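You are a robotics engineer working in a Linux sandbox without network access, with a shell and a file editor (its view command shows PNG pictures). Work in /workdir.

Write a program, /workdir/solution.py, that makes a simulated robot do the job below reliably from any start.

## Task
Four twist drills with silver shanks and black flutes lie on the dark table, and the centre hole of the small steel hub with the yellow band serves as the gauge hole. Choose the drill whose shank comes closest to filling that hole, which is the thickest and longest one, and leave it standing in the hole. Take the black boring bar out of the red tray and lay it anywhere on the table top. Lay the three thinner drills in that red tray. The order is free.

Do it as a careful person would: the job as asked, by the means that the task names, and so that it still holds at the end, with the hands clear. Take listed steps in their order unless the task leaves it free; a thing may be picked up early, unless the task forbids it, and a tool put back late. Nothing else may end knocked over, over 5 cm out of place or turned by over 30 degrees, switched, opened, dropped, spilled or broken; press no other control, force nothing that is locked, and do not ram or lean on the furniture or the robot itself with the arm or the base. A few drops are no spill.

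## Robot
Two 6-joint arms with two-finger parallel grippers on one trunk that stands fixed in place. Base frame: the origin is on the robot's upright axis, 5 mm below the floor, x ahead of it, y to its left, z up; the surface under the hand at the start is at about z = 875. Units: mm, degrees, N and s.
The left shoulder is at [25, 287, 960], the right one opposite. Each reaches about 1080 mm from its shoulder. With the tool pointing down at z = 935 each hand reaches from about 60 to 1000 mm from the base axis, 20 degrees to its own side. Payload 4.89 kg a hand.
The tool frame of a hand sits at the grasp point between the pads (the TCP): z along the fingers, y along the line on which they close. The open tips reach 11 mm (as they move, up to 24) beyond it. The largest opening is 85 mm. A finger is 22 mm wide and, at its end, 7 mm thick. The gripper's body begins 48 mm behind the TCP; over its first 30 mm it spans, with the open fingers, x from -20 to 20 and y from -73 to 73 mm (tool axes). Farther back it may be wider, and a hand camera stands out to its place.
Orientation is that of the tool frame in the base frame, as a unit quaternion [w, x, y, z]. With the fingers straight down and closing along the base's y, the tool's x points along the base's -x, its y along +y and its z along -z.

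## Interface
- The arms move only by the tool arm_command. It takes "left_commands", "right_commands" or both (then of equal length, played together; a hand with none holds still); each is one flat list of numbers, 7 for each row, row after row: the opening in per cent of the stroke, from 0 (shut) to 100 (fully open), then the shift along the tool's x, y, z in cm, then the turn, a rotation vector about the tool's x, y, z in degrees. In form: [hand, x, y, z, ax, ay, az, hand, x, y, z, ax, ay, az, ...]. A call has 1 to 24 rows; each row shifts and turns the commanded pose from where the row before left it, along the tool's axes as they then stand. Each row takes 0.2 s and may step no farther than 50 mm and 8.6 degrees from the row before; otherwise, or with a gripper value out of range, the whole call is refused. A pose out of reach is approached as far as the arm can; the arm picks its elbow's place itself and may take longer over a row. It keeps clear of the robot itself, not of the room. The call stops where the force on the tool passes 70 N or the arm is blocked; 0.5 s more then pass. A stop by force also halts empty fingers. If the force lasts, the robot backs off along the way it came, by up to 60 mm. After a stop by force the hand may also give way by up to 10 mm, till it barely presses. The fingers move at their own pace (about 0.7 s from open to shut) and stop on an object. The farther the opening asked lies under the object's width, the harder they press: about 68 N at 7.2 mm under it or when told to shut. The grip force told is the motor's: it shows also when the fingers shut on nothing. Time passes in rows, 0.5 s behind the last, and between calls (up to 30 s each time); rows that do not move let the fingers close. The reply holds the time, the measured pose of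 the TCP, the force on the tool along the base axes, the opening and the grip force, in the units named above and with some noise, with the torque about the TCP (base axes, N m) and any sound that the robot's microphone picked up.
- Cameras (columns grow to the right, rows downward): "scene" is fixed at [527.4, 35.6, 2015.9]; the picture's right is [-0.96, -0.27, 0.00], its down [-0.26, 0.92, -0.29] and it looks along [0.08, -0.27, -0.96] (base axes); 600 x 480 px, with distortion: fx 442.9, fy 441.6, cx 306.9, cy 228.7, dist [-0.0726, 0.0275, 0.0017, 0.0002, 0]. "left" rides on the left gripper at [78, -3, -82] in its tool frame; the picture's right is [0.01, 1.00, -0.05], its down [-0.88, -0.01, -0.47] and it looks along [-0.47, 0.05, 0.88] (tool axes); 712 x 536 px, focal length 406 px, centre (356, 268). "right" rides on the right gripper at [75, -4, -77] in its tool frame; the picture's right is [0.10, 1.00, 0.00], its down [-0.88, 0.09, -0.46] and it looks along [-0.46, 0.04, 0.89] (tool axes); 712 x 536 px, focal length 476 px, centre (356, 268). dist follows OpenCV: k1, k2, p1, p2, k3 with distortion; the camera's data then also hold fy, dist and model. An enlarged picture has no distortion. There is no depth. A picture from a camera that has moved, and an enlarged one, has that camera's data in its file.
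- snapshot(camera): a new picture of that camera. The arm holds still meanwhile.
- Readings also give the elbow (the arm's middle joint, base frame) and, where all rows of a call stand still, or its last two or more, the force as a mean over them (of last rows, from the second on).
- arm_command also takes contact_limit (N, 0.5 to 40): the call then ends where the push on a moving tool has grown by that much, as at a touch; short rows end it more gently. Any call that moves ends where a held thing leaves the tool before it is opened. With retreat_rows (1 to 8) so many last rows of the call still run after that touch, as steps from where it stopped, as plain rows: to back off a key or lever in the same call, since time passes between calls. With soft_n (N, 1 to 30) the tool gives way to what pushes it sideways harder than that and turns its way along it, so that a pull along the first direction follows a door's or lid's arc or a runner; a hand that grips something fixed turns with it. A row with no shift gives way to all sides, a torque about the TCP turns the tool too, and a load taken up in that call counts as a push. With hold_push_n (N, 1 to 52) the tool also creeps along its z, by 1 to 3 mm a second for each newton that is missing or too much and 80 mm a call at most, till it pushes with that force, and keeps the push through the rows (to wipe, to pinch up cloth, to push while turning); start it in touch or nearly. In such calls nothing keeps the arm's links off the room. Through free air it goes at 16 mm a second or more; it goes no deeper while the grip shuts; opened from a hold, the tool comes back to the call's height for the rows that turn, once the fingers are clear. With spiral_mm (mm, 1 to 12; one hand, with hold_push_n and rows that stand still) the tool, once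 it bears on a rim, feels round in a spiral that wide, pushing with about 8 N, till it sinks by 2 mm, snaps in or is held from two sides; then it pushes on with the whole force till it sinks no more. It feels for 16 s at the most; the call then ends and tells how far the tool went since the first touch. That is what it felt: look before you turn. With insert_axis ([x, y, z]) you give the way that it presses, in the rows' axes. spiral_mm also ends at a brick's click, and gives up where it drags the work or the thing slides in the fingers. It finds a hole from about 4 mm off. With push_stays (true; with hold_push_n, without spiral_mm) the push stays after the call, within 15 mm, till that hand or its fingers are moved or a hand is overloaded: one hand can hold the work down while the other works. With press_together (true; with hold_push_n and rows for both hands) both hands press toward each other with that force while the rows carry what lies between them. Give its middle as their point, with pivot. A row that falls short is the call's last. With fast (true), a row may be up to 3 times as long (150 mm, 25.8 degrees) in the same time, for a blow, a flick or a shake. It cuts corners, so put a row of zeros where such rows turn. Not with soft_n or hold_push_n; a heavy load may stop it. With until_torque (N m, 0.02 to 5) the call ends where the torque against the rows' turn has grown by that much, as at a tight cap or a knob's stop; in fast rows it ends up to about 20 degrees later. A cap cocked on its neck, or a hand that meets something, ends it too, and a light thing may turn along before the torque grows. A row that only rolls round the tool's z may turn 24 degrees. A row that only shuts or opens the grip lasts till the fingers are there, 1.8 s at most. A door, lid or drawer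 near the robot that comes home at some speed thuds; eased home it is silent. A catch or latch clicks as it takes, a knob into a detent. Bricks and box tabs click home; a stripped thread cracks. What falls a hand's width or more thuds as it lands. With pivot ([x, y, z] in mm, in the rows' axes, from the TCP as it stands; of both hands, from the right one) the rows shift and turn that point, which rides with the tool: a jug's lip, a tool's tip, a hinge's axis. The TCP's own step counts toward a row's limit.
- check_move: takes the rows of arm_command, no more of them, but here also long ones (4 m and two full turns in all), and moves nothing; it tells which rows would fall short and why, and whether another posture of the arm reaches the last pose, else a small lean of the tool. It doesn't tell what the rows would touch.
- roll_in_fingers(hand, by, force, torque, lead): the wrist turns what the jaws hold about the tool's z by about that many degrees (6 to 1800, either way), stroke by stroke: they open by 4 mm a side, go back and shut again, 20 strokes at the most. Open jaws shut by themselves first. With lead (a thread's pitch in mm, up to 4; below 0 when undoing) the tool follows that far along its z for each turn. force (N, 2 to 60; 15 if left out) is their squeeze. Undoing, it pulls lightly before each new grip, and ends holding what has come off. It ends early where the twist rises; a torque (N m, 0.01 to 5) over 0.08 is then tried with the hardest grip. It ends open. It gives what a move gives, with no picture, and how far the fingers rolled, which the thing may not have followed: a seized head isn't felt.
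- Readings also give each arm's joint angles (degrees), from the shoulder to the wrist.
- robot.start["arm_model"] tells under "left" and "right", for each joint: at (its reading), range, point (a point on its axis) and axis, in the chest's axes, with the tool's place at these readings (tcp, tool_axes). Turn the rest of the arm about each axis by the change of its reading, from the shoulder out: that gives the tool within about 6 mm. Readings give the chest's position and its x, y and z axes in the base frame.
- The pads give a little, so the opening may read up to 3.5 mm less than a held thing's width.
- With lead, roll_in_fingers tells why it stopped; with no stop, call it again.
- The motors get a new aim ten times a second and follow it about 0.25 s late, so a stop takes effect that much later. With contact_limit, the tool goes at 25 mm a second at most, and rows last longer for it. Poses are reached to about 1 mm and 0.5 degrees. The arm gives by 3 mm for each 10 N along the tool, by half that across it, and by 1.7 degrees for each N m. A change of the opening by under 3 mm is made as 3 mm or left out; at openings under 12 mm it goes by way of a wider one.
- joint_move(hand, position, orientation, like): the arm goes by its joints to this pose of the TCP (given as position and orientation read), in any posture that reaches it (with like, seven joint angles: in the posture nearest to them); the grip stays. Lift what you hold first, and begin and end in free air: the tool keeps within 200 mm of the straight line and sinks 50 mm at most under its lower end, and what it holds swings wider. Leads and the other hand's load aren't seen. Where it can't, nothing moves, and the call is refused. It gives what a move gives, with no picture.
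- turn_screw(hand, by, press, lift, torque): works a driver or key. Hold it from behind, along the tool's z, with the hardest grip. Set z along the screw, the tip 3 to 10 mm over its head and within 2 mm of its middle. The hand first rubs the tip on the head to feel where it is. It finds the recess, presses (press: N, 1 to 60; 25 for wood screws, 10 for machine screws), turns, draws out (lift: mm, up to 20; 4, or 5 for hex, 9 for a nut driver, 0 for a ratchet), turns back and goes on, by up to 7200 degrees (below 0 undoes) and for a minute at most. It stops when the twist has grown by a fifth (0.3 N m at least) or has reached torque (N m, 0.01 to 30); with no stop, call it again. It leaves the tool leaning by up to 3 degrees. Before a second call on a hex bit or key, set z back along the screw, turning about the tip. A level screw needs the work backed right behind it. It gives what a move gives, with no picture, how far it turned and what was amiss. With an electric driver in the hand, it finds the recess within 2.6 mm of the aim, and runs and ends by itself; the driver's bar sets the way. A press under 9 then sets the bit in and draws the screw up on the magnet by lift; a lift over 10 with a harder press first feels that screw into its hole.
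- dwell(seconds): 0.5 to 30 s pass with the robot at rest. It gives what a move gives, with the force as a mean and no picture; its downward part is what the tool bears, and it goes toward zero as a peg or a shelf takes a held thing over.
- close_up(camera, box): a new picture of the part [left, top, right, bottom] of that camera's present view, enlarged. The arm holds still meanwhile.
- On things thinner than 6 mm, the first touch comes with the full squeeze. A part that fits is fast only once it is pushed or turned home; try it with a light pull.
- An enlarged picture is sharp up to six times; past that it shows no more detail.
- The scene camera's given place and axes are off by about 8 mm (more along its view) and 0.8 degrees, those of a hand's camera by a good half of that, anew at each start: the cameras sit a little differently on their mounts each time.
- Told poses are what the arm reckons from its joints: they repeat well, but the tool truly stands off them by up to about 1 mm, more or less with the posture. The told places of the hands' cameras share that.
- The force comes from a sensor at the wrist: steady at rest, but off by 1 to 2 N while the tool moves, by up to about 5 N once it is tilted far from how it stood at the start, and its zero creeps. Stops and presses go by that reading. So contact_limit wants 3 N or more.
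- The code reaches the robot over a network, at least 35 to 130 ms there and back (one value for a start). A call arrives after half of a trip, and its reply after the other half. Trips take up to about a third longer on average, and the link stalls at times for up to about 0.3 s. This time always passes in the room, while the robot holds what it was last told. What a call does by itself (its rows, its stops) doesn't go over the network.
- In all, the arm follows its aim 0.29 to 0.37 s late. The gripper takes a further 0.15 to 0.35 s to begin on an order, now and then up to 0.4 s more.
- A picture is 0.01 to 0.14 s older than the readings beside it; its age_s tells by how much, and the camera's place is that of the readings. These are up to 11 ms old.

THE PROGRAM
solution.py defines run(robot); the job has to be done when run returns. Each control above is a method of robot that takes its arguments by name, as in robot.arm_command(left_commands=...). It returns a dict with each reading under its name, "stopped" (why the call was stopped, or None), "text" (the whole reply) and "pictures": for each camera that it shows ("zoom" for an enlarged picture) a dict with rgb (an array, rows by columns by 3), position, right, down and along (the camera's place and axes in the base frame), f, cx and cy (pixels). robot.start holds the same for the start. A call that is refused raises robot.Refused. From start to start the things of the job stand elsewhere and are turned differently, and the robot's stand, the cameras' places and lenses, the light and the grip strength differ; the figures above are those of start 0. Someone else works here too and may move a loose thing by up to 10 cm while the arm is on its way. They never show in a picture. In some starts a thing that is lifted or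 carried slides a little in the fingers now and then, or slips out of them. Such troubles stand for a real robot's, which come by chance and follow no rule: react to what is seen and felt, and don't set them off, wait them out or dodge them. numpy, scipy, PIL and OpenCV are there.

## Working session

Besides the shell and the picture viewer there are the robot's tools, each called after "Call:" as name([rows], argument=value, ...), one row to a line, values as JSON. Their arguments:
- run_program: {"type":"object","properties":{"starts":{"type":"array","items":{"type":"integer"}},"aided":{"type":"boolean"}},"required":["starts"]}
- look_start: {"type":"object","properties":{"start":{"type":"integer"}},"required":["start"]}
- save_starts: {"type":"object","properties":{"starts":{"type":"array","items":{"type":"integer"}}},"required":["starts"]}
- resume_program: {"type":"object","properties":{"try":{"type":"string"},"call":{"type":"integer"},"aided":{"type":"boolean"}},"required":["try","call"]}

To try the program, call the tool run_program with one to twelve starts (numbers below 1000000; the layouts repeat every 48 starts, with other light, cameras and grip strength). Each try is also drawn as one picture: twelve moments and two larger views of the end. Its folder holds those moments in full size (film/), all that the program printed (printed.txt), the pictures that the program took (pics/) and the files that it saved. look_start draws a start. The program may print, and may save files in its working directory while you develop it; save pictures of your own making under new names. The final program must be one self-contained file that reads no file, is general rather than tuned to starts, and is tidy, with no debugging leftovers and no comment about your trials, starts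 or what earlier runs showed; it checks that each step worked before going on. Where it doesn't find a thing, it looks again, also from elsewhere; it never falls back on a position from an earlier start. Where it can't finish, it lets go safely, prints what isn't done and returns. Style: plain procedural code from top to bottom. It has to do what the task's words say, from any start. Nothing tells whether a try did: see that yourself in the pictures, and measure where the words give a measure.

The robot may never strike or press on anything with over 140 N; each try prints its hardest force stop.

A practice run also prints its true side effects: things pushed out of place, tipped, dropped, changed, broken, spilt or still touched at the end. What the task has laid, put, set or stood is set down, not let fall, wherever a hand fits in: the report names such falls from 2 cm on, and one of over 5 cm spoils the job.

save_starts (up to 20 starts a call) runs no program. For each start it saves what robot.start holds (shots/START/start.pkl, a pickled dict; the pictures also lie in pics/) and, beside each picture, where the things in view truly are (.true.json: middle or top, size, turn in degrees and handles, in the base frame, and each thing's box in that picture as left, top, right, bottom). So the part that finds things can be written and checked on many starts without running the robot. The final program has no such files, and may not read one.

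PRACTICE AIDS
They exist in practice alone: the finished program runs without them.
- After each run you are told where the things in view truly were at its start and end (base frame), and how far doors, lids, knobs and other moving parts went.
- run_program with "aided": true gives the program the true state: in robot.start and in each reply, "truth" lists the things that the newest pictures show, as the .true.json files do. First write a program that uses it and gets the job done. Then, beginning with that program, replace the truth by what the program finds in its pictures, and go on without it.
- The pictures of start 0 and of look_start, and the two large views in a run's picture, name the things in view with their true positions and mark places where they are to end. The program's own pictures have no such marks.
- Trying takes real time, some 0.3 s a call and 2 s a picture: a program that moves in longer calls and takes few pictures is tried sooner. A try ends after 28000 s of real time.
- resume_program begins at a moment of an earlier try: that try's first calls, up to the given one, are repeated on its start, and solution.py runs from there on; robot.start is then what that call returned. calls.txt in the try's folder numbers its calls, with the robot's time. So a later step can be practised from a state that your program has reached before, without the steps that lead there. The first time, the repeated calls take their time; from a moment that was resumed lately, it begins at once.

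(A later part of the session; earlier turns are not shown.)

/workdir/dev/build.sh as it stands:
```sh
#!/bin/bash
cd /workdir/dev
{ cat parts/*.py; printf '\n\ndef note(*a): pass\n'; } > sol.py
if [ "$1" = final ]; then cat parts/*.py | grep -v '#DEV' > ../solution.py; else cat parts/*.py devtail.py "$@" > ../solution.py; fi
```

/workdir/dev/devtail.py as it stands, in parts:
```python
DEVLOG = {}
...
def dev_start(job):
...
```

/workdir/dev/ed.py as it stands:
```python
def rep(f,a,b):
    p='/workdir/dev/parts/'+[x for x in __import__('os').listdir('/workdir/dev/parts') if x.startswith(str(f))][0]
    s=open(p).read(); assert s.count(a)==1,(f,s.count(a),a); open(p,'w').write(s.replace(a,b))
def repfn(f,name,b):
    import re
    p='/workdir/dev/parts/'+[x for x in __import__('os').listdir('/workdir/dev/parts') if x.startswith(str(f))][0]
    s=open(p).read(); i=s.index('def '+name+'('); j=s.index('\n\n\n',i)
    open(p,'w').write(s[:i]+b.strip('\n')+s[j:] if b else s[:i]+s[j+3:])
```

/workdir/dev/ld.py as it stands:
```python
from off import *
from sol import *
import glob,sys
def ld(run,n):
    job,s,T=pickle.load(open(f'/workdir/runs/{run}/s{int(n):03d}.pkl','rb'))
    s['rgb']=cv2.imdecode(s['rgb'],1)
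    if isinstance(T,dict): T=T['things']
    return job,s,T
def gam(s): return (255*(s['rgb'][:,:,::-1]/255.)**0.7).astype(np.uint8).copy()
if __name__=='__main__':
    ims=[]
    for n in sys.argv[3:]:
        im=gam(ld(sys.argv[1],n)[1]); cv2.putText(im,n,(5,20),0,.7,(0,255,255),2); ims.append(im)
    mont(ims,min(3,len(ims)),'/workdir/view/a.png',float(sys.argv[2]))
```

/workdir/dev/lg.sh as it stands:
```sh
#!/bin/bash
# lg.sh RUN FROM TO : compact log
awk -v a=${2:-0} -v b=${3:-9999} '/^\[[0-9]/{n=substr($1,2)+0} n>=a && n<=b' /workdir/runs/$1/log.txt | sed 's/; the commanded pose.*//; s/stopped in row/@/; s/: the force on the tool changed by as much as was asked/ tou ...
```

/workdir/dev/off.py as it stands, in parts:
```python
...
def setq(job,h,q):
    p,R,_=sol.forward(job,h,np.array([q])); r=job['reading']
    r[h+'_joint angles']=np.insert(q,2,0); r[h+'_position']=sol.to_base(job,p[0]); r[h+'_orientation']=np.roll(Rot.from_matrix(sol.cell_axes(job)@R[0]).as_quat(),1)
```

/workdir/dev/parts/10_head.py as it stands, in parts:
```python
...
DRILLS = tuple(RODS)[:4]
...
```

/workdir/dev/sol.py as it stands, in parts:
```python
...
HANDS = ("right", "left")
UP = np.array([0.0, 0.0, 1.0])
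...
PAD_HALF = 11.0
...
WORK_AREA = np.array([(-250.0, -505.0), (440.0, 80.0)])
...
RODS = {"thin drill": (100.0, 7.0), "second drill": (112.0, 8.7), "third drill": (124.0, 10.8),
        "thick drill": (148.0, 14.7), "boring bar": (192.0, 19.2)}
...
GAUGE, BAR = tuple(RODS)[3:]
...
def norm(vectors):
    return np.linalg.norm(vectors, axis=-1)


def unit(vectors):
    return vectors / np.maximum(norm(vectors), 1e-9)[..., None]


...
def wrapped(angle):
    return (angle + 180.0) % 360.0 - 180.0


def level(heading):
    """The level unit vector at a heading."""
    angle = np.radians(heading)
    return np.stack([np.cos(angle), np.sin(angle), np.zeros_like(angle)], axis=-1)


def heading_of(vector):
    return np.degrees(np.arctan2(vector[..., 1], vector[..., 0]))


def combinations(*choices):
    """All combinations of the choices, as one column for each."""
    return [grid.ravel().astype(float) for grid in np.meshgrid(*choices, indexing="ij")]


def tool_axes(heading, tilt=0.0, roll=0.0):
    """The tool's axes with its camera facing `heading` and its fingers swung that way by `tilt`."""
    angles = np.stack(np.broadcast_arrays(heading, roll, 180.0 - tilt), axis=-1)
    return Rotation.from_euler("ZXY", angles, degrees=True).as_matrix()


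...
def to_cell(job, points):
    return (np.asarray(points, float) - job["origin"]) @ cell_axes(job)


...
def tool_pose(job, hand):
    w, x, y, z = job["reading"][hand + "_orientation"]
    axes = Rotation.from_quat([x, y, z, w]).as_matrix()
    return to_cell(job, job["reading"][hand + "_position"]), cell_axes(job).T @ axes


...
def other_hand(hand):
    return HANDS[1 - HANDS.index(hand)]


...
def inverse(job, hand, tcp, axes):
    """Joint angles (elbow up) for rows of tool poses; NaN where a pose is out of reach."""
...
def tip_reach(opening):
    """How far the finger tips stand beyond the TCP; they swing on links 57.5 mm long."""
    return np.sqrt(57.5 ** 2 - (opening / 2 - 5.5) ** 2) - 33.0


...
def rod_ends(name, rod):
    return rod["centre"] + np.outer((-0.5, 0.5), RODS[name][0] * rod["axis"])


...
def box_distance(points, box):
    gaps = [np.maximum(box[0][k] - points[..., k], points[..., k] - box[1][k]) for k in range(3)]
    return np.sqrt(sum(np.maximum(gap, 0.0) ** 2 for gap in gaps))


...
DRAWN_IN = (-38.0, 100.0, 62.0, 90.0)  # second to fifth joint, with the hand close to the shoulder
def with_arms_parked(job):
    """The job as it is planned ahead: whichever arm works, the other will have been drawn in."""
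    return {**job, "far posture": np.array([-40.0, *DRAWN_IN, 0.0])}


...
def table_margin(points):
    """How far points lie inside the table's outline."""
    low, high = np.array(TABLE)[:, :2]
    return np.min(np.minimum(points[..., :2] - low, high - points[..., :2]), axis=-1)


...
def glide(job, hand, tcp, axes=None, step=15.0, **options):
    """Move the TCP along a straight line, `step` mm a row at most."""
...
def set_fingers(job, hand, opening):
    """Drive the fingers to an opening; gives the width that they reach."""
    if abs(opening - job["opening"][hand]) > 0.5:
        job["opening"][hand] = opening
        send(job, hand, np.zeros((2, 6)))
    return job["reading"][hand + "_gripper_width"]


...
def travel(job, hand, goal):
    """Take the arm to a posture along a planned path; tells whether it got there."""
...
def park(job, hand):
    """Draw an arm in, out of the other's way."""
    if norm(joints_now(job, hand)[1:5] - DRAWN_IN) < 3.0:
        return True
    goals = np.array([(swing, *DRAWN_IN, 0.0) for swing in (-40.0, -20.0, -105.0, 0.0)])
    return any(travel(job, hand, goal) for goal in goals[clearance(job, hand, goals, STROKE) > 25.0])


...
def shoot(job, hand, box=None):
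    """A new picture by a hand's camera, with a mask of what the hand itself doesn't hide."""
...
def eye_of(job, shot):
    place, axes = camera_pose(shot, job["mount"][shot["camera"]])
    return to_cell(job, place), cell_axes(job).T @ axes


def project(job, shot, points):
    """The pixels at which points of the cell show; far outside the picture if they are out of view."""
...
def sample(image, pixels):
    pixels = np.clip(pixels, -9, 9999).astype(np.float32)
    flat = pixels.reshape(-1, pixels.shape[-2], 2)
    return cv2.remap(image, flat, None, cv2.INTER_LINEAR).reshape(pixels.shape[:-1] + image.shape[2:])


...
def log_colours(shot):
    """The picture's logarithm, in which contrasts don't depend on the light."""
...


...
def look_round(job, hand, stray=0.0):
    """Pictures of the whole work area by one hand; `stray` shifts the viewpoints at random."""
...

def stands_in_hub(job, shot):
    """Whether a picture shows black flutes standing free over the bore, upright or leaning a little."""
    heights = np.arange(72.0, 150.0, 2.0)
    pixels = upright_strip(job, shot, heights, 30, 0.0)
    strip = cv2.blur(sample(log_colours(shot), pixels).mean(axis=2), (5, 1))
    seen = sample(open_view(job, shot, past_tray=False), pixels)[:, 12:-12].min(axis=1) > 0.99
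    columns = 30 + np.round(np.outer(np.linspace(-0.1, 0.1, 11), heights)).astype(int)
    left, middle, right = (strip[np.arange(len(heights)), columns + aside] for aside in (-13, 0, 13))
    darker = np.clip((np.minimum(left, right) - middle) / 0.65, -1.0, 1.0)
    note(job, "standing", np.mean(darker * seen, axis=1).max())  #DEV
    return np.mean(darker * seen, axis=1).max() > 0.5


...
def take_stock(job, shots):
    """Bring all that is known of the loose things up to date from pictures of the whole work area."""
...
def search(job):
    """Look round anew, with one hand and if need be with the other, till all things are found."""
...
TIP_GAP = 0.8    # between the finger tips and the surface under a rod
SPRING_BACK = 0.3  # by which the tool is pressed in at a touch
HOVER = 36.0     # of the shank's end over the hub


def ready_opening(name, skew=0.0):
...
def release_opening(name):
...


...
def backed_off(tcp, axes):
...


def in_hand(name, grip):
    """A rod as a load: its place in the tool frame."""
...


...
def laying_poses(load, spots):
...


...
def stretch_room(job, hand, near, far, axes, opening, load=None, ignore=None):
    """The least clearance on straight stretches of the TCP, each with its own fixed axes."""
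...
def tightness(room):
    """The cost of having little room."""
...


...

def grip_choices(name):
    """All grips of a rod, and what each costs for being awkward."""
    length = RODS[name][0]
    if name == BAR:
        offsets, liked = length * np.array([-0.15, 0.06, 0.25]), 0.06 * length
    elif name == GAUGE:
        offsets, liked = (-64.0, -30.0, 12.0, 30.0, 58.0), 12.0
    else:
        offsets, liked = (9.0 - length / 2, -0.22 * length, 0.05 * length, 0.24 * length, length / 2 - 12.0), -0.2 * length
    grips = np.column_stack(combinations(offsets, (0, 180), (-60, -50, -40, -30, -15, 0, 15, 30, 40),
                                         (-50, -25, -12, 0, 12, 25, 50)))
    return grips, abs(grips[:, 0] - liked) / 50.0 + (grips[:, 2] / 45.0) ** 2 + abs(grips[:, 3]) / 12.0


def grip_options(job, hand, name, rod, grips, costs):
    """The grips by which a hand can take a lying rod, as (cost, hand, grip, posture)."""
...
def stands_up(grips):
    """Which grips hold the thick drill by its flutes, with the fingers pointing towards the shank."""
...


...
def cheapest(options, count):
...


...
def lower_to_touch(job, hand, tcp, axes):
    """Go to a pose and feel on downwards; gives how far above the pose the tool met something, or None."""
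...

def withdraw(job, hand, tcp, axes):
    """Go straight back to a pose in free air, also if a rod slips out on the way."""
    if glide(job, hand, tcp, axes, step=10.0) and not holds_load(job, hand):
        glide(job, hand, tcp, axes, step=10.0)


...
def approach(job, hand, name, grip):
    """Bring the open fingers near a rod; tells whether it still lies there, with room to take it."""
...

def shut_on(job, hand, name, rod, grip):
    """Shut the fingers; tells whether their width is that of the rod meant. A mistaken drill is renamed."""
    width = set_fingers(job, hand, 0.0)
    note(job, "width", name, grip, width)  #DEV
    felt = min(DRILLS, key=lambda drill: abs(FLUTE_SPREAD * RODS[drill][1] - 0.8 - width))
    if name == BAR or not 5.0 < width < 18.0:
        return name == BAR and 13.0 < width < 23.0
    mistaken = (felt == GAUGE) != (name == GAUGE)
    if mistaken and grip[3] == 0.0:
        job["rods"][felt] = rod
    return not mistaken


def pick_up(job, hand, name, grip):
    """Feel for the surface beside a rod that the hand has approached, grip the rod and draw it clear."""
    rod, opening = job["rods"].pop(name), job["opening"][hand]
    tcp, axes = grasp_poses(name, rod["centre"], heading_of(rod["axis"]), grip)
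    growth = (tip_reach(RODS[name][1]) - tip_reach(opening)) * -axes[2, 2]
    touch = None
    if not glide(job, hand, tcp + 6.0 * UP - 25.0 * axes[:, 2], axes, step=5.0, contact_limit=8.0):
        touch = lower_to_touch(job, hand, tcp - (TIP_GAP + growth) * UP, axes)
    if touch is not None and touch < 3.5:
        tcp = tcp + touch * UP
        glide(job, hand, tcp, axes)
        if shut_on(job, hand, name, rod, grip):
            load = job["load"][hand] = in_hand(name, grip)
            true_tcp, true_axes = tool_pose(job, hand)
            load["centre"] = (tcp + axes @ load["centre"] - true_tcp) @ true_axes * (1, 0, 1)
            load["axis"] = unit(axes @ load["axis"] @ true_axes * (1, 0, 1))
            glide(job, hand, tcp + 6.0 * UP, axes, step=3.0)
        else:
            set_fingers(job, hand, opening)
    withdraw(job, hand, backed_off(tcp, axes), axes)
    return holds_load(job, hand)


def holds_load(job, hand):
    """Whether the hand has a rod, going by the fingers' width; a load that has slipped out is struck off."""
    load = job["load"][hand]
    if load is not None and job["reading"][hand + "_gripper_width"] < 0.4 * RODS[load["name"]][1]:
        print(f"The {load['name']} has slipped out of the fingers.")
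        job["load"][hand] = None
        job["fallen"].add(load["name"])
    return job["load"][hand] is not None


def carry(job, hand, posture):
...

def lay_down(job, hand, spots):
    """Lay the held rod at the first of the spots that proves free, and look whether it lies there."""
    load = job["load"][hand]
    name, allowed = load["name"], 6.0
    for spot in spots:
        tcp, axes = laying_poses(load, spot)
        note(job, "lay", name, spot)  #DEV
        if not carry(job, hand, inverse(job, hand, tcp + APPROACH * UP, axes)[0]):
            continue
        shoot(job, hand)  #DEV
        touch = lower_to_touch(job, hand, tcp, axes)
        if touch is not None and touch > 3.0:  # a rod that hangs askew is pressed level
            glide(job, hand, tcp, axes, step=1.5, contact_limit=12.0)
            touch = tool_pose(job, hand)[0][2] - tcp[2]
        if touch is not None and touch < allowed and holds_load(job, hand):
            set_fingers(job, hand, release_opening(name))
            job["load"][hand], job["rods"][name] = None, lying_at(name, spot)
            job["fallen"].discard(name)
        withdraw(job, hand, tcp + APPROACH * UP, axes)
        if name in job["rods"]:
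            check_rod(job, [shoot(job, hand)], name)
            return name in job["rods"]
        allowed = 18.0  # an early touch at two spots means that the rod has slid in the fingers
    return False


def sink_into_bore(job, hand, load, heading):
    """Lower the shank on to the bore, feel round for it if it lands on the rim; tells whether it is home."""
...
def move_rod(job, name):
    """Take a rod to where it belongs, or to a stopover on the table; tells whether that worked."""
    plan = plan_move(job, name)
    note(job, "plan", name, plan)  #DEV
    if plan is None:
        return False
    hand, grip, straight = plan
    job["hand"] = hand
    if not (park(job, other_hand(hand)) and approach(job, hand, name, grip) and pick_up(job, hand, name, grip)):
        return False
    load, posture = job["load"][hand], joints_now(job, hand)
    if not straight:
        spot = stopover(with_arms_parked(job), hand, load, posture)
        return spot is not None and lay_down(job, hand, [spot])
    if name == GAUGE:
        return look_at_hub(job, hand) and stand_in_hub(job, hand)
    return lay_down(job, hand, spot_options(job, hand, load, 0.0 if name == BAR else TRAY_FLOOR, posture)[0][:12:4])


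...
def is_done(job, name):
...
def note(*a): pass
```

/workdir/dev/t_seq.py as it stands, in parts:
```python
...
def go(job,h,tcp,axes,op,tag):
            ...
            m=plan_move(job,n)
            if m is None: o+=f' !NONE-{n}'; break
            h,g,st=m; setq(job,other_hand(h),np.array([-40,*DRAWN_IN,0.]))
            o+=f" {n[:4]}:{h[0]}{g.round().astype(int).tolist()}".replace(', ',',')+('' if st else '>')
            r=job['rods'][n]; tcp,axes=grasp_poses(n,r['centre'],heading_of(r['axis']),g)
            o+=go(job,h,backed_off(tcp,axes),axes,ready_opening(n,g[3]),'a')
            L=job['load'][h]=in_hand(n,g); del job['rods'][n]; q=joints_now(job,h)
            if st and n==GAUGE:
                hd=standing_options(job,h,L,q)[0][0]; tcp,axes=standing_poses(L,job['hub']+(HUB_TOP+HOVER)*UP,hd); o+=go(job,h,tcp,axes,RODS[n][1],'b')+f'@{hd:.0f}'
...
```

```bash
cd /workdir/dev && cat > e4.py <<'EOF'
from ed import *
repfn(60,'grip_choices','''
def grip_choices(name):
    """All grips of a rod, and what each costs for being awkward; heavy rods are best held near their middle."""
    length = RODS[name][0]
    if name == BAR:
        offsets, leeway = length * np.array([0.06, -0.12, 0.24]), 20.0
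    elif name == GAUGE:
        offsets, leeway = (2.0, 22.0, -30.0, 58.0, -64.0), 15.0
    else:
        offsets, leeway = (-0.2 * length, 0.04 * length, 0.24 * length, 10.0 - length / 2, length / 2 - 12.0), 50.0
    grips = np.column_stack(combinations(offsets, (0, 180), (-68, -60, -50, -40, -30, -15, 0, 15, 30, 40),
                                         np.array([-12, -6, 0, 6, 12]) * (2 if name == BAR else 1)))
    offset, _, tilt, skew = grips.T
    return grips, abs(offset - offsets[0]) / leeway + (tilt / 45.0) ** 2 + 2.0 * abs(skew) / skew.max()
''')
open('/workdir/dev/parts/60_grasp.py','a').write('''def pushed(name, rod, share, push):
    """Where a rod should come to lie when it is pushed sideways, at a share of its length off its middle."""
    if not share:
        return {"centre": rod["centre"] + PUSH * push, "axis": rod["axis"]}
    pivot = -0.26 * np.sign(share) * RODS[name][0]
    axis = unit(rod["axis"] + PUSH * push / (share * RODS[name][0] - pivot))
    return {"centre": rod["centre"] + pivot * (rod["axis"] - axis), "axis": axis}


def plan_push(job, name):
    """A stroke of the shut fingers that brings a rod to where it can be gripped: (hand, from, to, axes), or None."""
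    job, rod = with_arms_parked(job), job["rods"][name]
    length, thickness = RODS[name]
    turn, tilt = combinations(np.arange(0, 360, 15), (-68, -60, -50, -40, 0, 40))
    axes = tool_axes(heading_of(rod["axis"]) + turn, tilt)
    corner = np.sign(tilt)[:, None] * PAD_HALF * axes[..., 0] + tip_reach(0.0) * axes[..., 2]
    strokes = [(np.inf, None)]
    for share, side in itertools.product((0.0, -0.35, 0.35), (-90.0, 90.0)):
        push = level(heading_of(rod["axis"]) + side)
        after = pushed(name, rod, share, push)
        if table_margin(after["centre"]) < min(50.0, table_margin(rod["centre"])):
            continue
        gain = min([option[0] for hand in HANDS for option in grip_options(job, hand, name, after, *grip_choices(name))],
                   default=10.0) + norm(after["centre"][:2] - WORK_AREA.mean(axis=0)) / 40.0
        first = rod["centre"] + share * length * rod["axis"] + (TIP_GAP - thickness / 2) * UP - corner
        first, last = first - (thickness + 15.0) * push, first + (PUSH - thickness) * push
        for hand in HANDS:
            room = np.min([stretch_room(job, hand, near, far, axes, 0.0, ignore=name) for near, far in
                           ((first, backed_off(first, axes)), (first, last), (last, backed_off(last, axes)))], axis=0)
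            costs = gain + tightness(room) + (tilt / 45.0) ** 2 + job["rng"].uniform(0.0, job["misses"][name])
            best = costs.argmin()
            strokes.append((costs[best], (hand, first[best], last[best], axes[best])))
    return cheapest(strokes, 1)[0][1]


''')
rep(60,"HOVER = 36.0     # of the shank's end over the hub\n","HOVER = 36.0     # of the shank's end over the hub\nPUSH = 55.0      # by which a rod is pushed aside if it can't be gripped where it lies\n")
rep(70,'''def holds_load(job, hand):''','''def push_free(job, name):
    """Push a rod out of a place in which no grip fits; it has to be looked for afterwards."""
    stroke = plan_push(job, name)
    note(job, "push", name, stroke and stroke[:3], stroke and stroke[3][:, 2])  #DEV
    if stroke is not None:
        hand, first, last, axes = stroke
        job["hand"], job["opening"][hand] = hand, 0.0
        if park(job, other_hand(hand)) and travel(job, hand, inverse(job, hand, backed_off(first, axes), axes)[0]):
            touch = feel_surface(job, hand, first, axes, TIP_GAP)
            if touch is not None:
                glide(job, hand, first + touch * UP, axes)
                glide(job, hand, last + touch * UP, axes, step=4.0, contact_limit=12.0)
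            withdraw(job, hand, backed_off(tool_pose(job, hand)[0], axes), axes)
    del job["rods"][name]


def holds_load(job, hand):''')
rep(70,'''    touch = None
    if not glide(job, hand, tcp + 6.0 * UP - 25.0 * axes[:, 2], axes, step=5.0, contact_limit=8.0):
        touch = lower_to_touch(job, hand, tcp - (TIP_GAP + growth) * UP, axes)
    if touch is not None and touch < 3.5:
''','''    touch = feel_surface(job, hand, tcp, axes, TIP_GAP + growth)
    if touch is not None:
''')
rep(70,'''def withdraw(job''','''def feel_surface(job, hand, tcp, axes, gap):
    """Go in along the fingers and touch the surface that should lie `gap` under them; gives its offset, or None."""
    if glide(job, hand, tcp + 6.0 * UP - 25.0 * axes[:, 2], axes, step=5.0, contact_limit=8.0):
        return None
    touch = lower_to_touch(job, hand, tcp - gap * UP, axes)
    return touch if touch is not None and touch < 3.5 else None


def withdraw(job''')
rep(70,'''    if plan is None:
        return False
    hand, grip, straight''','''    if plan is None:
        if not is_done(job, name):
            push_free(job, name)
        return False
    hand, grip, straight''')
rep(55,'''def stands_in_hub(''','''def hangs_as_taken(job, hand, shot):
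    """Whether the held thick drill's shank shows where it should and in full length, as it doesn't once it has swung."""
    load = job["load"][hand]
    tcp, axes = tool_pose(job, hand)
    end, axis = tcp + axes @ rod_ends(GAUGE, load)[0], axes @ load["axis"]
    front = end + 7.0 * unit(np.cross(np.cross(axis, eye_of(job, shot)[0] - end), axis))
    heights = np.arange(78.0, -10.0, -0.5)
    pixels = project(job, shot, front + heights[:, None, None] * axis + np.outer(np.arange(-5, 6), axes[:, 1]))
    strip = sample(log_colours(shot), pixels).mean(axis=2)[pixels[..., 1].min(axis=1) > 2.0]
    if len(strip) < 80:
        return True
    rise, joint = max((strip[k + 1:k + 9].mean() - strip[k - 8:k].mean(), k) for k in range(8, 64))
    shank = strip[joint + 14:joint + 100]
    note(job, "hangs", rise, heights[joint], len(shank), np.abs(shank[3:] - shank[:-3]).mean(axis=1).max())  #DEV
    return rise > 0.4 and np.abs(shank[3:] - shank[:-3]).mean(axis=1).max() < 0.15


def stands_in_hub(''')
rep(70,'''        shoot(job, hand)  #DEV
        if not sink_into_bore(job, hand, load, heading):''','''        if not (hangs_as_taken(job, hand, shoot(job, hand)) and sink_into_bore(job, hand, load, heading)):''')
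rep(70,'''    if mistaken and grip[3] == 0.0:''','''    if mistaken:''')
rep(70,'def shut_on(job, hand, name, rod, grip):','def shut_on(job, hand, name, rod):')
rep(70,'if shut_on(job, hand, name, rod, grip):','if shut_on(job, hand, name, rod):')
rep(70,'note(job, "width", name, grip, width)','note(job, "width", name, width)')
EOF
python3 e4.py; ./build.sh
python3 - <<'EOF'
s=open('/workdir/dev/t_seq.py').read()
s=s.replace("""            if m is None: o+=f' !NONE-{n}'; break
""","""            if m is None:
                st=plan_push(job,n)
                if st is None: o+=f' !NONE-{n}'; break
                h,a,b,axes=st; r=job['rods'][n]; push=unit(b-a); setq(job,other_hand(h),np.array([-40,*DRAWN_IN,0.]))
                sh=min((0,-.35,.35),key=lambda x:abs((a+tip_reach(0)*axes[:,2]-r['centre'])@r['axis']-x*RODS[n][0]))
                o+=f" PUSH-{n[:4]}:{h[0]},{sh},{heading_of(push):.0f},t{np.degrees(np.arccos(-axes[2,2])):.0f}"+go(job,h,backed_off(a,axes),axes,0.,'p'); job['rods'][n]=pushed(n,r,sh,push); continue
""").replace("range(3)","range(5)")
open('/workdir/dev/t_seq.py','w').write(s)
EOF
cat > t8.py <<'EOF'
from ld import *
import sol
sol.note=lambda j,*a: print(*np.round(a[1:],2),end=' ')
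for run in sorted(glob.glob('/workdir/runs/01[13]_*')):
    run=run.split('/')[-1]; o=[]
    for f in sorted(glob.glob(f'/workdir/runs/{run}/s*.pkl'))[20:]:
        job,s,T=ld(run,f[-7:-4]); h=s['camera']; L=job['load'][h]
        if L and L['name']==GAUGE and stands_up(L['grip']):
            tcp,axes=tool_pose(job,h)
            if (tcp+axes@rod_ends(GAUGE,L)[0])[2]>60 and (axes@L['axis'])[2]>.95: print(hangs_as_taken(job,h,s),end=' | ')
EOF
python3 t8.py; echo
(python3 t_seq.py $(seq 0 23) > /tmp/a1.txt 2>&1 &  python3 t_seq.py $(seq 24 47) > /tmp/a2.txt 2>&1; wait); cat /tmp/a1.txt /tmp/a2.txt | grep -E '!|PUSH|s\]|Error|File' | cut -c1-260; cat /tmp/a1.txt /tmp/a2.txt | grep -c '>'
```

```text
1.19 62.0 86.0 0.04 True | 1.55 60.0 86.0 0.05 True | 1.57 62.0 86.0 0.05 True | 1.97 60.0 86.0 0.04 True | 1.82 59.5 86.0 0.05 True | 1.89 61.5 86.0 0.03 True | 0.31 49.5 86.0 0.98 False | 1.51 61.0 86.0 0.05 True | 1.7 62.0 86.0 0.03 True | 1.45 61.0 86.0 0.03 True | 1.12 60.5 86.0 0.04 True | 1.62 60.0 86.0 0.04 True | 1.63 63.5 86.0 0.05 True | 1.33 58.5 86.0 0.04 True | 1.58 61.5 86.0 0.05 True | 
12: bori:l[12,180,15,12] thin:l[38,0,-15,0] seco:l[-22,0,30,0] thir:l[-25,0,40,0] PUSH-thic:r,0,-88,t40 thic:r[2,0,-50,0]@0 8
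13: bori:l[12,180,0,0] thin:l[4,0,-30,0] seco:l[-46,0,-30,0] PUSH-thir:l,-0.35,2,t40 thir:l[-25,0,15,0] thic:l[2,0,-50,0][b3s]@45 7
31: bori:l[12,180,15,12] thin:l[-20,180,-15,0] PUSH-seco:r,0.35,-95,t40 seco:r[4,0,-30,0] thir:r[-25,0,30,0] thic:r[2,0,-40,0]@60 6
46: bori:l[12,180,15,12] PUSH-thin:l,-0.35,-85,t40 thin:l[-20,180,-30,0] seco:l[-22,180,30,0] thir:l[-52,180,-30,0] thic:l[2,0,-50,0]@60 5
6
```

```bash
cd /workdir/dev && python3 -c "
from ed import *
rep(70,'before[\"centre\"]) > 12.0','before[\"centre\"]) > 20.0')" && ./build.sh
```

```text
(no output)
```

Call:
run_program(starts=[60,13,79,94,6,7], aided=true)

```text
start 60: the program ran to its end; ended at 529 s after 254 calls; force stops 0; side effects: none; picture: runs/014_start60/film.png
truly, at the start (base frame, mm): boring bar middle [740.0, 141.0, 969.0], turned -50.0 degrees; bay 7 table top [770.0, -296.0, 874.0], turned -138.0 degrees; twist drill middle [586.0, 131.0, 880.0], turned 32.0 degrees; red tool tray top [794.0, 82.0, 959.0], turned -48.0 degrees; twist drill middle [663.0, 113.0, 879.0], turned 77.0 degrees; twist drill middle [732.0, 69.0, 878.0], turned -141.0 degrees; twist drill middle [786.0, -50.0, 882.0], turned 134.0 degrees; hub bore top [698.0, -173.0, 884.0], turned 57.0 degrees; leak master hub middle [698.0, -173.0, 897.0], turned 34.0 degrees; red tool tray middle [794.0, 82.0, 969.0], turned -48.0 degrees; job card middle [787.0, 210.0, 1424.0], turned -48.0 degrees
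truly, at the end (base frame, mm): boring bar middle [448.0, -148.0, 884.0], turned -48.0 degrees; bay 7 table top [770.0, -296.0, 874.0], turned -138.0 degrees; twist drill middle [811.0, 101.0, 965.0], turned -32.0 degrees; red tool tray top [794.0, 82.0, 959.0], turned -48.0 degrees; twist drill middle [823.0, 45.0, 964.0], turned -8.0 degrees; twist drill middle [751.0, 109.0, 963.0], turned 132.0 degrees; twist drill middle [697.0, -173.0, 958.0], turned 85.0 degrees; hub bore top [698.0, -173.0, 884.0], turned 57.0 degrees
truly, parts that move: mill 6 main switch turns from 0 (shut) to 90 (open) degrees: 90 at the start, 90 to 90 on the way, 90 at the end
The left arm was stopped in row 20 (left hand): the held thing left the tool.
The boring bar has slipped out of the fingers.
The left arm was stopped in row 10 (left hand): the held thing left the tool.
The third drill has slipped out of the fingers.
The third drill has slipped out of the fingers.
The left arm was stopped in row 11 (left hand): the held thing left the tool.
The third drill has slipped out of the fingers.
The thick drill has slipped out of the fingers.
The job is done.
t 528 real 704 [0, 0, 3, 2, 1]

start 13: the program ran to its end; ended at 296 s after 135 calls; force stops 0; side effects: none; picture: runs/014_start13/film.png
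truly, at the start (base frame, mm): boring bar middle [356.0, 648.0, 967.0], turned 2.0 degrees; bay 7 table top [720.0, 405.0, 872.0], turned -86.0 degrees; twist drill middle [250.0, 513.0, 877.0], turned 96.0 degrees; red tool tray top [436.0, 654.0, 957.0], turned 4.0 degrees; twist drill middle [338.0, 494.0, 876.0], turned 51.0 degrees; twist drill middle [428.0, 572.0, 875.0], turned -102.0 degrees; twist drill middle [594.0, 405.0, 879.0], turned -120.0 degrees; hub bore top [365.0, 305.0, 882.0], turned -75.0 degrees; red tool tray middle [436.0, 654.0, 967.0], turned 4.0 degrees; leak master hub middle [365.0, 305.0, 894.0], turned -97.0 degrees; job card middle [330.0, 728.0, 1422.0], turned 4.0 degrees
truly, at the end (base frame, mm): boring bar middle [446.0, 361.0, 882.0], turned -56.0 degrees; bay 7 table top [720.0, 405.0, 872.0], turned -86.0 degrees; twist drill middle [380.0, 678.0, 962.0], turned 24.0 degrees; red tool tray top [436.0, 654.0, 957.0], turned 4.0 degrees; twist drill middle [390.0, 639.0, 961.0], turned -155.0 degrees; twist drill middle [484.0, 659.0, 960.0], turned -136.0 degrees; twist drill middle [365.0, 305.0, 956.0], turned 24.0 degrees; hub bore top [365.0, 305.0, 882.0], turned -75.0 degrees; leak master hub middle [365.0, 305.0, 894.0], turned -97.0 degrees; job card middle [330.0, 728.0, 1422.0], turned 4.0 degrees; red tool tray middle [436.0, 654.0, 967.0], turned 4.0 degrees
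The job is done.
t 296 real 431 [0, 0, 1, 0, 0]

start 79: the program ran to its end; ended at 418 s after 198 calls; force stops 0; side effects: none; picture: runs/014_start79/film.png
truly, at the start (base frame, mm): boring bar middle [725.0, 146.0, 974.0], turned -52.0 degrees; bay 7 table top [737.0, -292.0, 880.0], turned -140.0 degrees; twist drill middle [453.0, -26.0, 885.0], turned -130.0 degrees; red tool tray top [776.0, 84.0, 964.0], turned -50.0 degrees; twist drill middle [680.0, 64.0, 884.0], turned -55.0 degrees; twist drill middle [591.0, -127.0, 883.0], turned 97.0 degrees; twist drill middle [516.0, -250.0, 887.0], turned 146.0 degrees; hub bore top [423.0, -135.0, 889.0], turned 171.0 degrees; leak master hub middle [423.0, -135.0, 902.0], turned 149.0 degrees; red tool tray middle [776.0, 84.0, 974.0], turned -50.0 degrees; carrier casting middle [680.0, -370.0, 900.0], turned -1.0 degrees; job card middle [774.0, 213.0, 1429.0], turned -50.0 degrees
truly, at the end (base frame, mm): boring bar middle [840.0, -199.0, 889.0], turned -51.0 degrees; bay 7 table top [737.0, -292.0, 880.0], turned -140.0 degrees; twist drill middle [794.0, 66.0, 970.0], turned 89.0 degrees; red tool tray top [775.0, 84.0, 964.0], turned -51.0 degrees; twist drill middle [697.0, 182.0, 969.0], turned 169.0 degrees; twist drill middle [726.0, 104.0, 968.0], turned 129.0 degrees; twist drill middle [423.0, -136.0, 963.0], turned -157.0 degrees; hub bore top [423.0, -135.0, 889.0], turned 171.0 degrees; leak master hub middle [423.0, -135.0, 902.0], turned 149.0 degrees
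The right arm was stopped in row 12 (right hand): the held thing left the tool.
The second drill has slipped out of the fingers.
The right arm was stopped in row 5 (right hand): the held thing left the tool.
The second drill has slipped out of the fingers.
The job is done.
t 418 real 564 [0, 3, 0, 0, 1]

start 94: the program ran to its end; ended at 349 s after 163 calls; force stops 0; side effects: none; picture: runs/014_start94/film.png
truly, at the start (base frame, mm): boring bar middle [696.0, 254.0, 971.0], turned -44.0 degrees; bay 7 table top [772.0, -177.0, 876.0], turned -132.0 degrees; twist drill middle [449.0, 128.0, 881.0], turned -123.0 degrees; red tool tray top [755.0, 201.0, 961.0], turned -42.0 degrees; twist drill middle [620.0, 128.0, 880.0], turned 152.0 degrees; twist drill middle [691.0, 163.0, 879.0], turned -37.0 degrees; twist drill middle [645.0, 20.0, 883.0], turned -147.0 degrees; hub bore top [477.0, -4.0, 886.0], turned 178.0 degrees; leak master hub middle [477.0, -4.0, 898.0], turned 156.0 degrees; job card middle [735.0, 328.0, 1426.0], turned -42.0 degrees; red tool tray middle [755.0, 201.0, 971.0], turned -42.0 degrees
truly, at the end (base frame, mm): boring bar middle [599.0, -210.0, 886.0], turned -42.0 degrees; bay 7 table top [772.0, -177.0, 876.0], turned -132.0 degrees; twist drill middle [720.0, 236.0, 966.0], turned -2.0 degrees; red tool tray top [755.0, 201.0, 961.0], turned -42.0 degrees; twist drill middle [795.0, 170.0, 965.0], turned 176.0 degrees; twist drill middle [755.0, 202.0, 964.0], turned -2.0 degrees; twist drill middle [477.0, -5.0, 960.0], turned -166.0 degrees; hub bore top [477.0, -4.0, 886.0], turned 178.0 degrees
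The second drill has slipped out of the fingers.
The job is done.
t 349 real 481 [1, 1, 0, 0, 0]

start 6: the program ran to its end; ended at 486 s after 234 calls; force stops 0; side effects: none; picture: runs/014_start6/film.png
truly, at the start (base frame, mm): boring bar middle [743.0, 133.0, 974.0], turned -49.0 degrees; bay 7 table top [777.0, -304.0, 880.0], turned -137.0 degrees; twist drill middle [512.0, 10.0, 885.0], turned -66.0 degrees; red tool tray top [797.0, 74.0, 965.0], turned -47.0 degrees; twist drill middle [685.0, 54.0, 884.0], turned 36.0 degrees; twist drill middle [608.0, -40.0, 883.0], turned -150.0 degrees; twist drill middle [629.0, -201.0, 887.0], turned -156.0 degrees; hub bore top [436.0, -55.0, 890.0], turned 37.0 degrees; leak master hub middle [436.0, -55.0, 902.0], turned 15.0 degrees; red tool tray middle [797.0, 74.0, 975.0], turned -47.0 degrees
truly, at the end (base frame, mm): boring bar middle [903.0, -236.0, 889.0], turned -48.0 degrees; bay 7 table top [777.0, -304.0, 880.0], turned -137.0 degrees; twist drill middle [731.0, 148.0, 970.0], turned 92.0 degrees; red tool tray top [798.0, 75.0, 965.0], turned -47.0 degrees; twist drill middle [815.0, 52.0, 969.0], turned 93.0 degrees; twist drill middle [765.0, 111.0, 968.0], turned 92.0 degrees; twist drill middle [437.0, -54.0, 964.0], turned -161.0 degrees; hub bore top [436.0, -55.0, 890.0], turned 37.0 degrees
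The right arm was stopped in row 10 (right hand): the held thing left the tool.
The boring bar has slipped out of the fingers.
The right arm was stopped in row 11 (right hand): the held thing left the tool.
The third drill has slipped out of the fingers.
The right arm was stopped in row 22 (right hand): the held thing left the tool.
The thick drill has slipped out of the fingers.
The right arm was stopped in row 6 (right hand): the held thing left the tool.
The thick drill has slipped out of the fingers.
The job is done.
t 486 real 668 [0, 0, 1, 3, 1]

start 7: the program ran to its end; ended at 261 s after 120 calls; force stops 0; side effects: none; picture: runs/014_start7/film.png
truly, at the start (base frame, mm): boring bar middle [728.0, 182.0, 969.0], turned -51.0 degrees; bay 7 table top [749.0, -255.0, 875.0], turned -139.0 degrees; twist drill middle [445.0, -122.0, 880.0], turned -88.0 degrees; red tool tray top [780.0, 122.0, 960.0], turned -49.0 degrees; twist drill middle [680.0, 26.0, 880.0], turned 49.0 degrees; twist drill middle [674.0, -51.0, 879.0], turned -157.0 degrees; twist drill middle [587.0, -166.0, 882.0], turned -168.0 degrees; hub bore top [750.0, -235.0, 885.0], turned -104.0 degrees; leak master hub middle [750.0, -235.0, 897.0], turned -127.0 degrees; red tool tray middle [780.0, 122.0, 970.0], turned -49.0 degrees; job card middle [776.0, 250.0, 1425.0], turned -49.0 degrees; carrier casting middle [823.0, -372.0, 896.0], turned -7.0 degrees
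truly, at the end (base frame, mm): boring bar middle [518.0, 96.0, 884.0], turned -139.0 degrees; bay 7 table top [749.0, -255.0, 875.0], turned -139.0 degrees; twist drill middle [813.0, 84.0, 965.0], turned 90.0 degrees; red tool tray top [780.0, 122.0, 960.0], turned -49.0 degrees; twist drill middle [781.0, 124.0, 965.0], turned 91.0 degrees; twist drill middle [738.0, 153.0, 964.0], turned 91.0 degrees; twist drill middle [749.0, -235.0, 959.0], turned 157.0 degrees; hub bore top [750.0, -235.0, 885.0], turned -104.0 degrees
The job is done.
t 261 real 382 [0, 0, 0, 0, 0]
```

```bash
cd /workdir/dev && cat > slips.py <<'EOF'
import re,sys,glob,numpy as np
K={'thin':'twis100','second':'twis112','third':'twis124','thick':'twis148','boring':'bori\\d+'}
for f in sorted(x for a in sys.argv[1:] for x in glob.glob(f'/workdir/runs/{a}*/log.txt')):
    L=open(f).read().split('\n'); name=None; out=[]
    for i,l in enumerate(L):
        m=re.search(r'\] ([\d.]+) width (\w+)',l)
        if m: name=m[2]; t0=float(m[1])
        if 'left the tool' in l:
            p=np.fromstring(re.search(r'\[([^\[\]]*)\] F ',l)[1],sep=' '); t=float(l.split()[1]); e='?'
            for l2 in L[i:]:
                m=re.search(K[name]+r'\[([^\]]*)\]',l2)
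                if m: e=np.fromstring(m[1],sep=' ').astype(int).tolist(); break
            out.append(f"{l.split()[0]}{name}+{t-t0:.0f}s{p.round().astype(int).tolist()}>{e}".replace(', ',','))
        if 'blocked' in l: out.append(l.split()[0]+'BLOCKED')
    if out: print(f.split('/')[-2],*out)
EOF
python3 slips.py 013 014; for r in 60 13 79 94; do W=150 ./lg.sh 014_start$r | grep -A12 " push " | grep -E "push|12.0" ; done; W=200 ./lg.sh 014_start6 170 240 | grep -E "plan|hangs|home|width|standing 0.[5-9]|INHAND" | cut -c1-110;  W=200 ./lg.sh 014_start79 25 40 | grep -E "plan|check|touch -?[0-9]" | cut -c1-110
```

```text
013_start12 [70]second+7s[4,-214,166]>[-61,-181,5] [94]second+3s[-74,-216,86]>[-92,-187,5]
013_start27 [82]second+4s[-96,-186,80]>[-83,-159,3] [158]thick+8s[-26,-258,127]>[-51,-252,5]
013_start31 [39]boring+11s[251,-131,59]>[259,-130,9] [80]thin+5s[63,-207,115]>[46,-272,3] [102]thin+3s[51,-275,87]>[45,-267,3]
013_start46 [110]third+3s[-184,-235,87]>[-181,-249,6] [134]third+6s[-122,-149,144]>[-43,-217,6]
014_start6 [36]boring+6s[125,-51,160]>[79,-11,94] [110]third+6s[-166,-187,118]>[-185,-207,5] [150]thick+8s[9,-346,127]>[27,-318,7] [197]thick+5s[75,-358,137]>[102,-291,7]
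014_start60 [36]boring+8s[-74,-409,81]>[-61,-406,11] [110]third+6s[-69,-187,155]>[-69,-245,7] [132]third+2s[-92,-276,52]>[-20,-123,7] [156]third+6s[-31,-107,166]>[-20,-123,7] [217]thick+3s[100,-152,66]>[94,-151,9]
014_start79 [104]second+6s[48,-17,168]>[7,-183,5] [127]second+5s[-21,-157,153]>[0,-158,5]
014_start94 [88]second+3s[-62,-147,79]>[-62,-140,4]
[186] 385.9 push thick drill ('right', ([ 91.51, -69.34, 26.44]), ([ 96.39, -139.17, 26.44])) [ 0.12 0.63 -0.77]
[193] 409.9 right 18 {'cl': 12.0} [ 96.14 -139.54 27.98] F [2.0, 1.3, 2.2] w 0.0 
[75] 168.5 push third drill ('left', ([-214.89, -167.72, 26.44]), ([-144.9 , -166.5 , 26.44])) [-0.64 -0.01 -0.77]
[81] 184.9 left 18 {'cl': 12.0} [-144.43 -167.55 25.06] F [-1.9, -0.8, 1.9] w 0.0 
[73] 158.2 push second drill ('right', ([ -5.51, -73.93, 26.44]), ([ -11.61, -143.67, 26.44])) [ 0.06 0.64 -0.77]
[80] 179.1 right 18 {'cl': 12.0} [ -12.13 -143.53 26.24] F [-0.5, -0.5, 0.5] w 0.0 
[42] 96.7 push thin drill ('right', ([-58.05, -59.64, 26.44]), ([ -53.17, -129.46, 26.44])) [-0.04 0.64 -0.77]
[49] 120.5 right 18 {'cl': 12.0} [ -52.49 -129.36 25.55] F [-0.7, 1.5, 1.3] w 0.0 
[171] 358.8 width thick drill 17.3
[176] 371.5 shot right twis148[ -86. -317. 102.]y131t78 INHAND[-1.2 1.4 0.9] h141.0
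[178] 375.7 shot right twis148[-148. -353. 156.]y76t92 INHAND[-0.5 0.4 1.6] h148.0
[178] 375.7 hangs 0.85856915 68.5 86 0.78714806
[182] 385.3 shot right twis148[ 30. -330. 62.]y-31t60 INHAND[ 0.7 -0.2 0.1] h22.0
[187] 393.9 plan thick drill ('right', ([ 2., 0., -50., 0.]), True)
[194] 405.4 width thick drill 16.8
[210] 430.4 plan thick drill ('right', ([ 2., 0., -50., 0.]), True)
[218] 448.9 width thick drill 16.8
[223] 462.1 shot right twis148[-113. -291. 101.]y166t79 INHAND[-1.6 1.1 1.3] h140.0
[225] 466.1 shot right twis148[-148. -352. 156.]y-12t90 INHAND[-0.6 0.8 1.3] h148.0
[225] 466.1 hangs 1.0369122 61.5 86 0.03701444
[230] 475.9 shot right twis148[-148. -352. 84.]y-8t90 INHAND[-0.4 0.6 2. ] h148.0
[230] 475.9 home 1.7321737 2.1165264
[233] 480.0 standing 0.98421735
[25] 45.7 plan boring bar ('right', ([ 11.52, 180. , -30. , -12. ]), True)
[29] 76.4 check boring bar [-85. -1. 94.6]h178s0.85 [-85. 4. 94.6]h180s0.82
[32] 83.1 touch 0.23
```

```bash
cd /workdir/dev && cat > e5.py <<'EOF'
from ed import *
rep(55,'''    if len(strip) < 80:
        return True
    rise, joint = max((strip[k + 1:k + 9].mean() - strip[k - 8:k].mean(), k) for k in range(8, 64))
    shank = strip[joint + 14:joint + 100]
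    note(job, "hangs", rise, heights[joint], len(shank), np.abs(shank[3:] - shank[:-3]).mean(axis=1).max())  #DEV
    return rise > 0.4 and np.abs(shank[3:] - shank[:-3]).mean(axis=1).max() < 0.15
''','''    light, even = strip.mean(axis=1), np.abs(strip[3:] - strip[:-3]).mean(axis=1) < 0.15
    joints = [k for k in range(14, min(72, len(even))) if even[k:k + 90].all() and not even[k - 1]]
    note(job, "hangs", [(heights[k], light[k:k + 40].mean() - light[:k].min()) for k in joints])  #DEV
    return len(even) < 72 or any(light[k:k + 40].mean() - light[:k].min() > 0.4 for k in joints)
''')
EOF
python3 e5.py; ./build.sh; sed -i 's/01\[13\]_\*/01[134]_*/; s/^sol.note=.*/sol.note=lambda j,*a: print(np.round(a[1],1).tolist(),end=" ")/' t8.py; python3 t8.py
cat > x0.py <<'EOF'
def restore(robot,run,n):
    import pickle
    job=pickle.load(open(f'/workdir/runs/{run}/s{n:03d}.pkl','rb'))[0]
    job['robot']=robot
    if 'left_position' in robot.start: job['reading']=robot.start
    else: job['reading']=robot.dwell(seconds=0.5)
    for h in HANDS: job['opening'][h]=0. if job['load'][h] else min(85.,job['reading'][h+'_gripper_width'])
    dev_start(job); return job
def stage(job,name,spot):
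    spot=np.array(spot,float); j=with_arms_parked(job)
    for cost,hand,grip,_ in cheapest([o for h in HANDS for o in grip_options(j,h,name,job['rods'][name],*grip_choices(name))],300):
        load=in_hand(name,grip); tcp,axes=laying_poses(load,spot)
        if stretch_room(j,hand,tcp[None],backed_off(tcp,axes)[None],axes[None],release_opening(name),load,name)[0]>2: break
    else: print('cannot stage',name); return
    park(job,other_hand(hand))
    if approach(job,hand,name,grip) and pick_up(job,hand,name,grip) and carry(job,hand,inverse(job,hand,backed_off(tcp,axes),axes)[0]):
        glide(job,hand,tcp,axes,step=6.); set_fingers(job,hand,release_opening(name)); job['load'][hand]=None; job['fallen'].add(name)
        glide(job,hand,backed_off(tcp,axes),axes)
    else: print('stage failed',name)
EOF
cat > x3.py <<'EOF'
def run(robot):
    job=restore(robot,'014_start7',int(sorted(f for f in __import__('os').listdir('/workdir/runs/014_start7') if f.endswith('.pkl'))[12][1:4]))
    print(job['hub'],job['castings'])
    stage(job,BAR,(70,-45,114,50))
    stage(job,DRILLS[0],(-50,-52,114,-70))
    stage(job,DRILLS[1],(-130,-45,114,110))
    h=job['hub']; stage(job,DRILLS[2],(h[0]-45,h[1]+32,15,0))
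    c=job['castings'][0]; stage(job,GAUGE,(c[0]-75,c[1]-25,50,110))
    for hand in HANDS:
        park(job,other_hand(hand)); look_round(job,hand,stray=50.)
    print(DEVLOG['n'])
EOF
./build.sh x0.py x3.py; sed -n 23,28p ../runs/014_start7/calls.txt
```

```text
[[60.0, 1.5]] True | [[58.5, 2.3]] True | [[58.5, 1.4]] True | [[58.5, 2.1]] True | [[57.5, 1.9]] True | [[59.5, 1.8]] True | [] False | [[58.5, 1.4]] True | [[59.5, 1.5]] True | [[58.5, 1.3]] True | [[59.0, 2.2]] True | [[57.5, 1.8]] True | [[60.5, 1.5]] True | [[57.5, 2.1]] True | [[59.5, 1.6]] True | [[58.0, 1.9]] True | [[58.5, 1.8]] True | [[59.0, 1.8]] True | [[57.5, 2.2]] True | [[57.5, 2.1]] True | [[58.5, 2.4]] True | [[58.0, 2.1]] True | 23 43.3 s snapshot
24 46.5 s arm_command
25 46.5 s snapshot
26 70.4 s arm_command
27 70.5 s snapshot
28 72.6 s arm_command
```

Call:
resume_program(try="014_start7", call=25, aided=true)

```text
start 7: the program ran to its end; ended at 237 s after 95 calls; force stops 0; side effects: none; picture: runs/015_start7/film.png
truly, at the start (base frame, mm): boring bar middle [728.0, 182.0, 969.0], turned -51.0 degrees; bay 7 table top [749.0, -255.0, 875.0], turned -139.0 degrees; twist drill middle [445.0, -122.0, 880.0], turned -88.0 degrees; red tool tray top [780.0, 122.0, 960.0], turned -49.0 degrees; twist drill middle [680.0, 26.0, 880.0], turned 49.0 degrees; twist drill middle [674.0, -51.0, 879.0], turned -157.0 degrees; twist drill middle [587.0, -166.0, 882.0], turned -168.0 degrees; hub bore top [750.0, -235.0, 885.0], turned -104.0 degrees; leak master hub middle [750.0, -235.0, 897.0], turned -127.0 degrees; red tool tray middle [780.0, 122.0, 970.0], turned -49.0 degrees; job card middle [776.0, 250.0, 1425.0], turned -49.0 degrees; carrier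 casting middle [823.0, -372.0, 896.0], turned -7.0 degrees
truly, at the end (base frame, mm): 
[ 250.5 -256.     0. ] [array([ 393., -290.,    0.])]
95
```

```bash
cd /workdir/dev && ls ../runs/015_start7 | grep pkl | tr '\n' ' '; W=300 ./lg.sh 015_start7 60 95 | grep -oE "(twis|bori)[0-9]+\[[^]]*\][^ ]*" | tail -7; python3 ld.py 015_start7 0.62 $(ls ../runs/015_start7 | grep pkl | tail -12 | cut -c2-4 | sed -n '2p;4p;6p;8p;10p;12p')
```

```text
s004.pkl s018.pkl s031.pkl s044.pkl s057.pkl s072.pkl s074.pkl s076.pkl s078.pkl s080.pkl s082.pkl s085.pkl s087.pkl s089.pkl s091.pkl s093.pkl s095.pkl 
```

View /workdir/view/a.png

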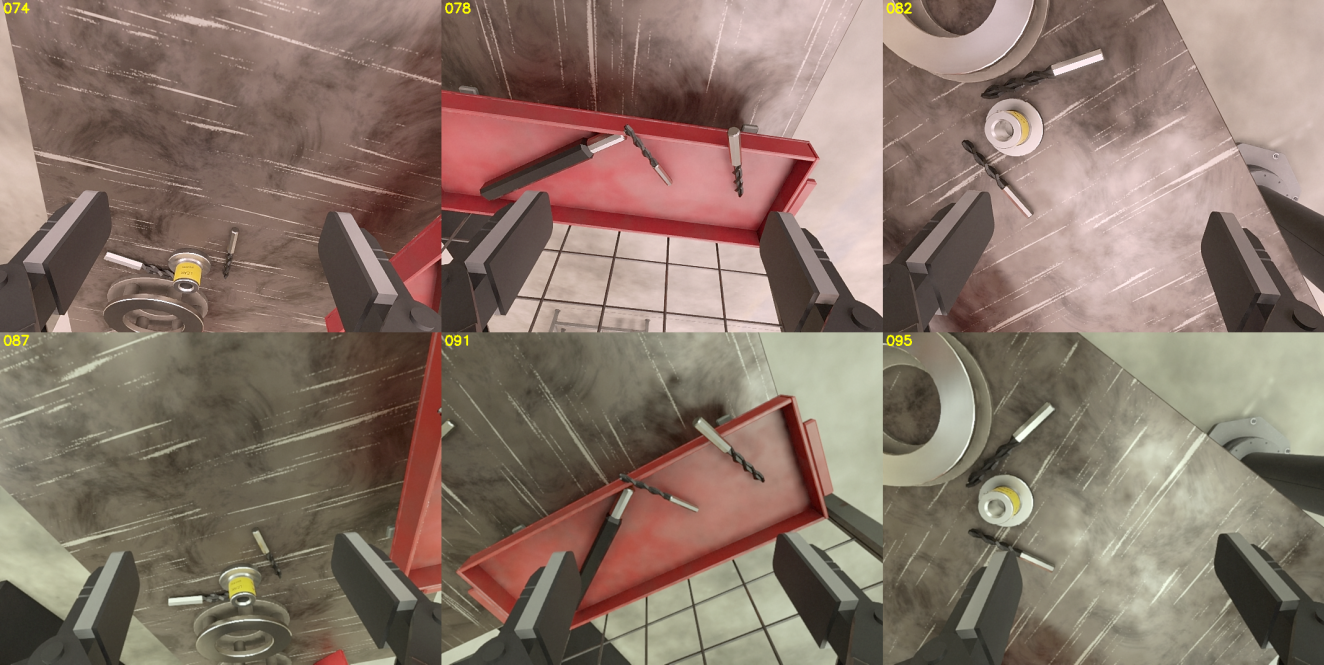

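```bash
cd /workdir/dev && cat > t10.py <<'EOF'
from ld import *
import sol
run=sys.argv[1]
fs=sorted(glob.glob(f'/workdir/runs/{run}/s*.pkl'))[-12:]
D=[ld(run,f[-7:-4]) for f in fs]; job=D[-1][0]; shots=[d[1] for d in D]
T={}
for d in D:
    for t in d[2]:
        if t['name'] in('twist drill','boring bar'): T[min(RODS,key=lambda k:abs(RODS[k][0]-t['size'][0]))]=t
for n,t in T.items(): print(n,to_cell(job,t['centre']).round(),round(wrapped(t['yaw']-job['yaw'])),t['foot_top_z'][1]-t['foot_top_z'][0])
for ss in (shots[:6],shots[6:],shots):
    j=dict(job,rods={}); t=time.time(); take_stock(j,ss)
    print([f"{n[:4]}{(r['centre']-to_cell(job,T[n]['centre'])).round()}h{heading_of(r['axis']):.0f}s{r['score']:.2f}" for n,r in j['rods'].items()],round(time.time()-t))
EOF
python3 t10.py 015_start7
```

```text
Traceback (most recent call last):
  File "/workdir/dev/t10.py", line 13, in <module>
    print([f"{n[:4]}{(r['centre']-to_cell(job,T[n]['centre'])).round()}h{heading_of(r['axis']):.0f}s{r['score']:.2f}" for n,r in j['rods'].items()],round(time.time()-t))
                                              ~^^^
KeyError: 'boring bar'
```

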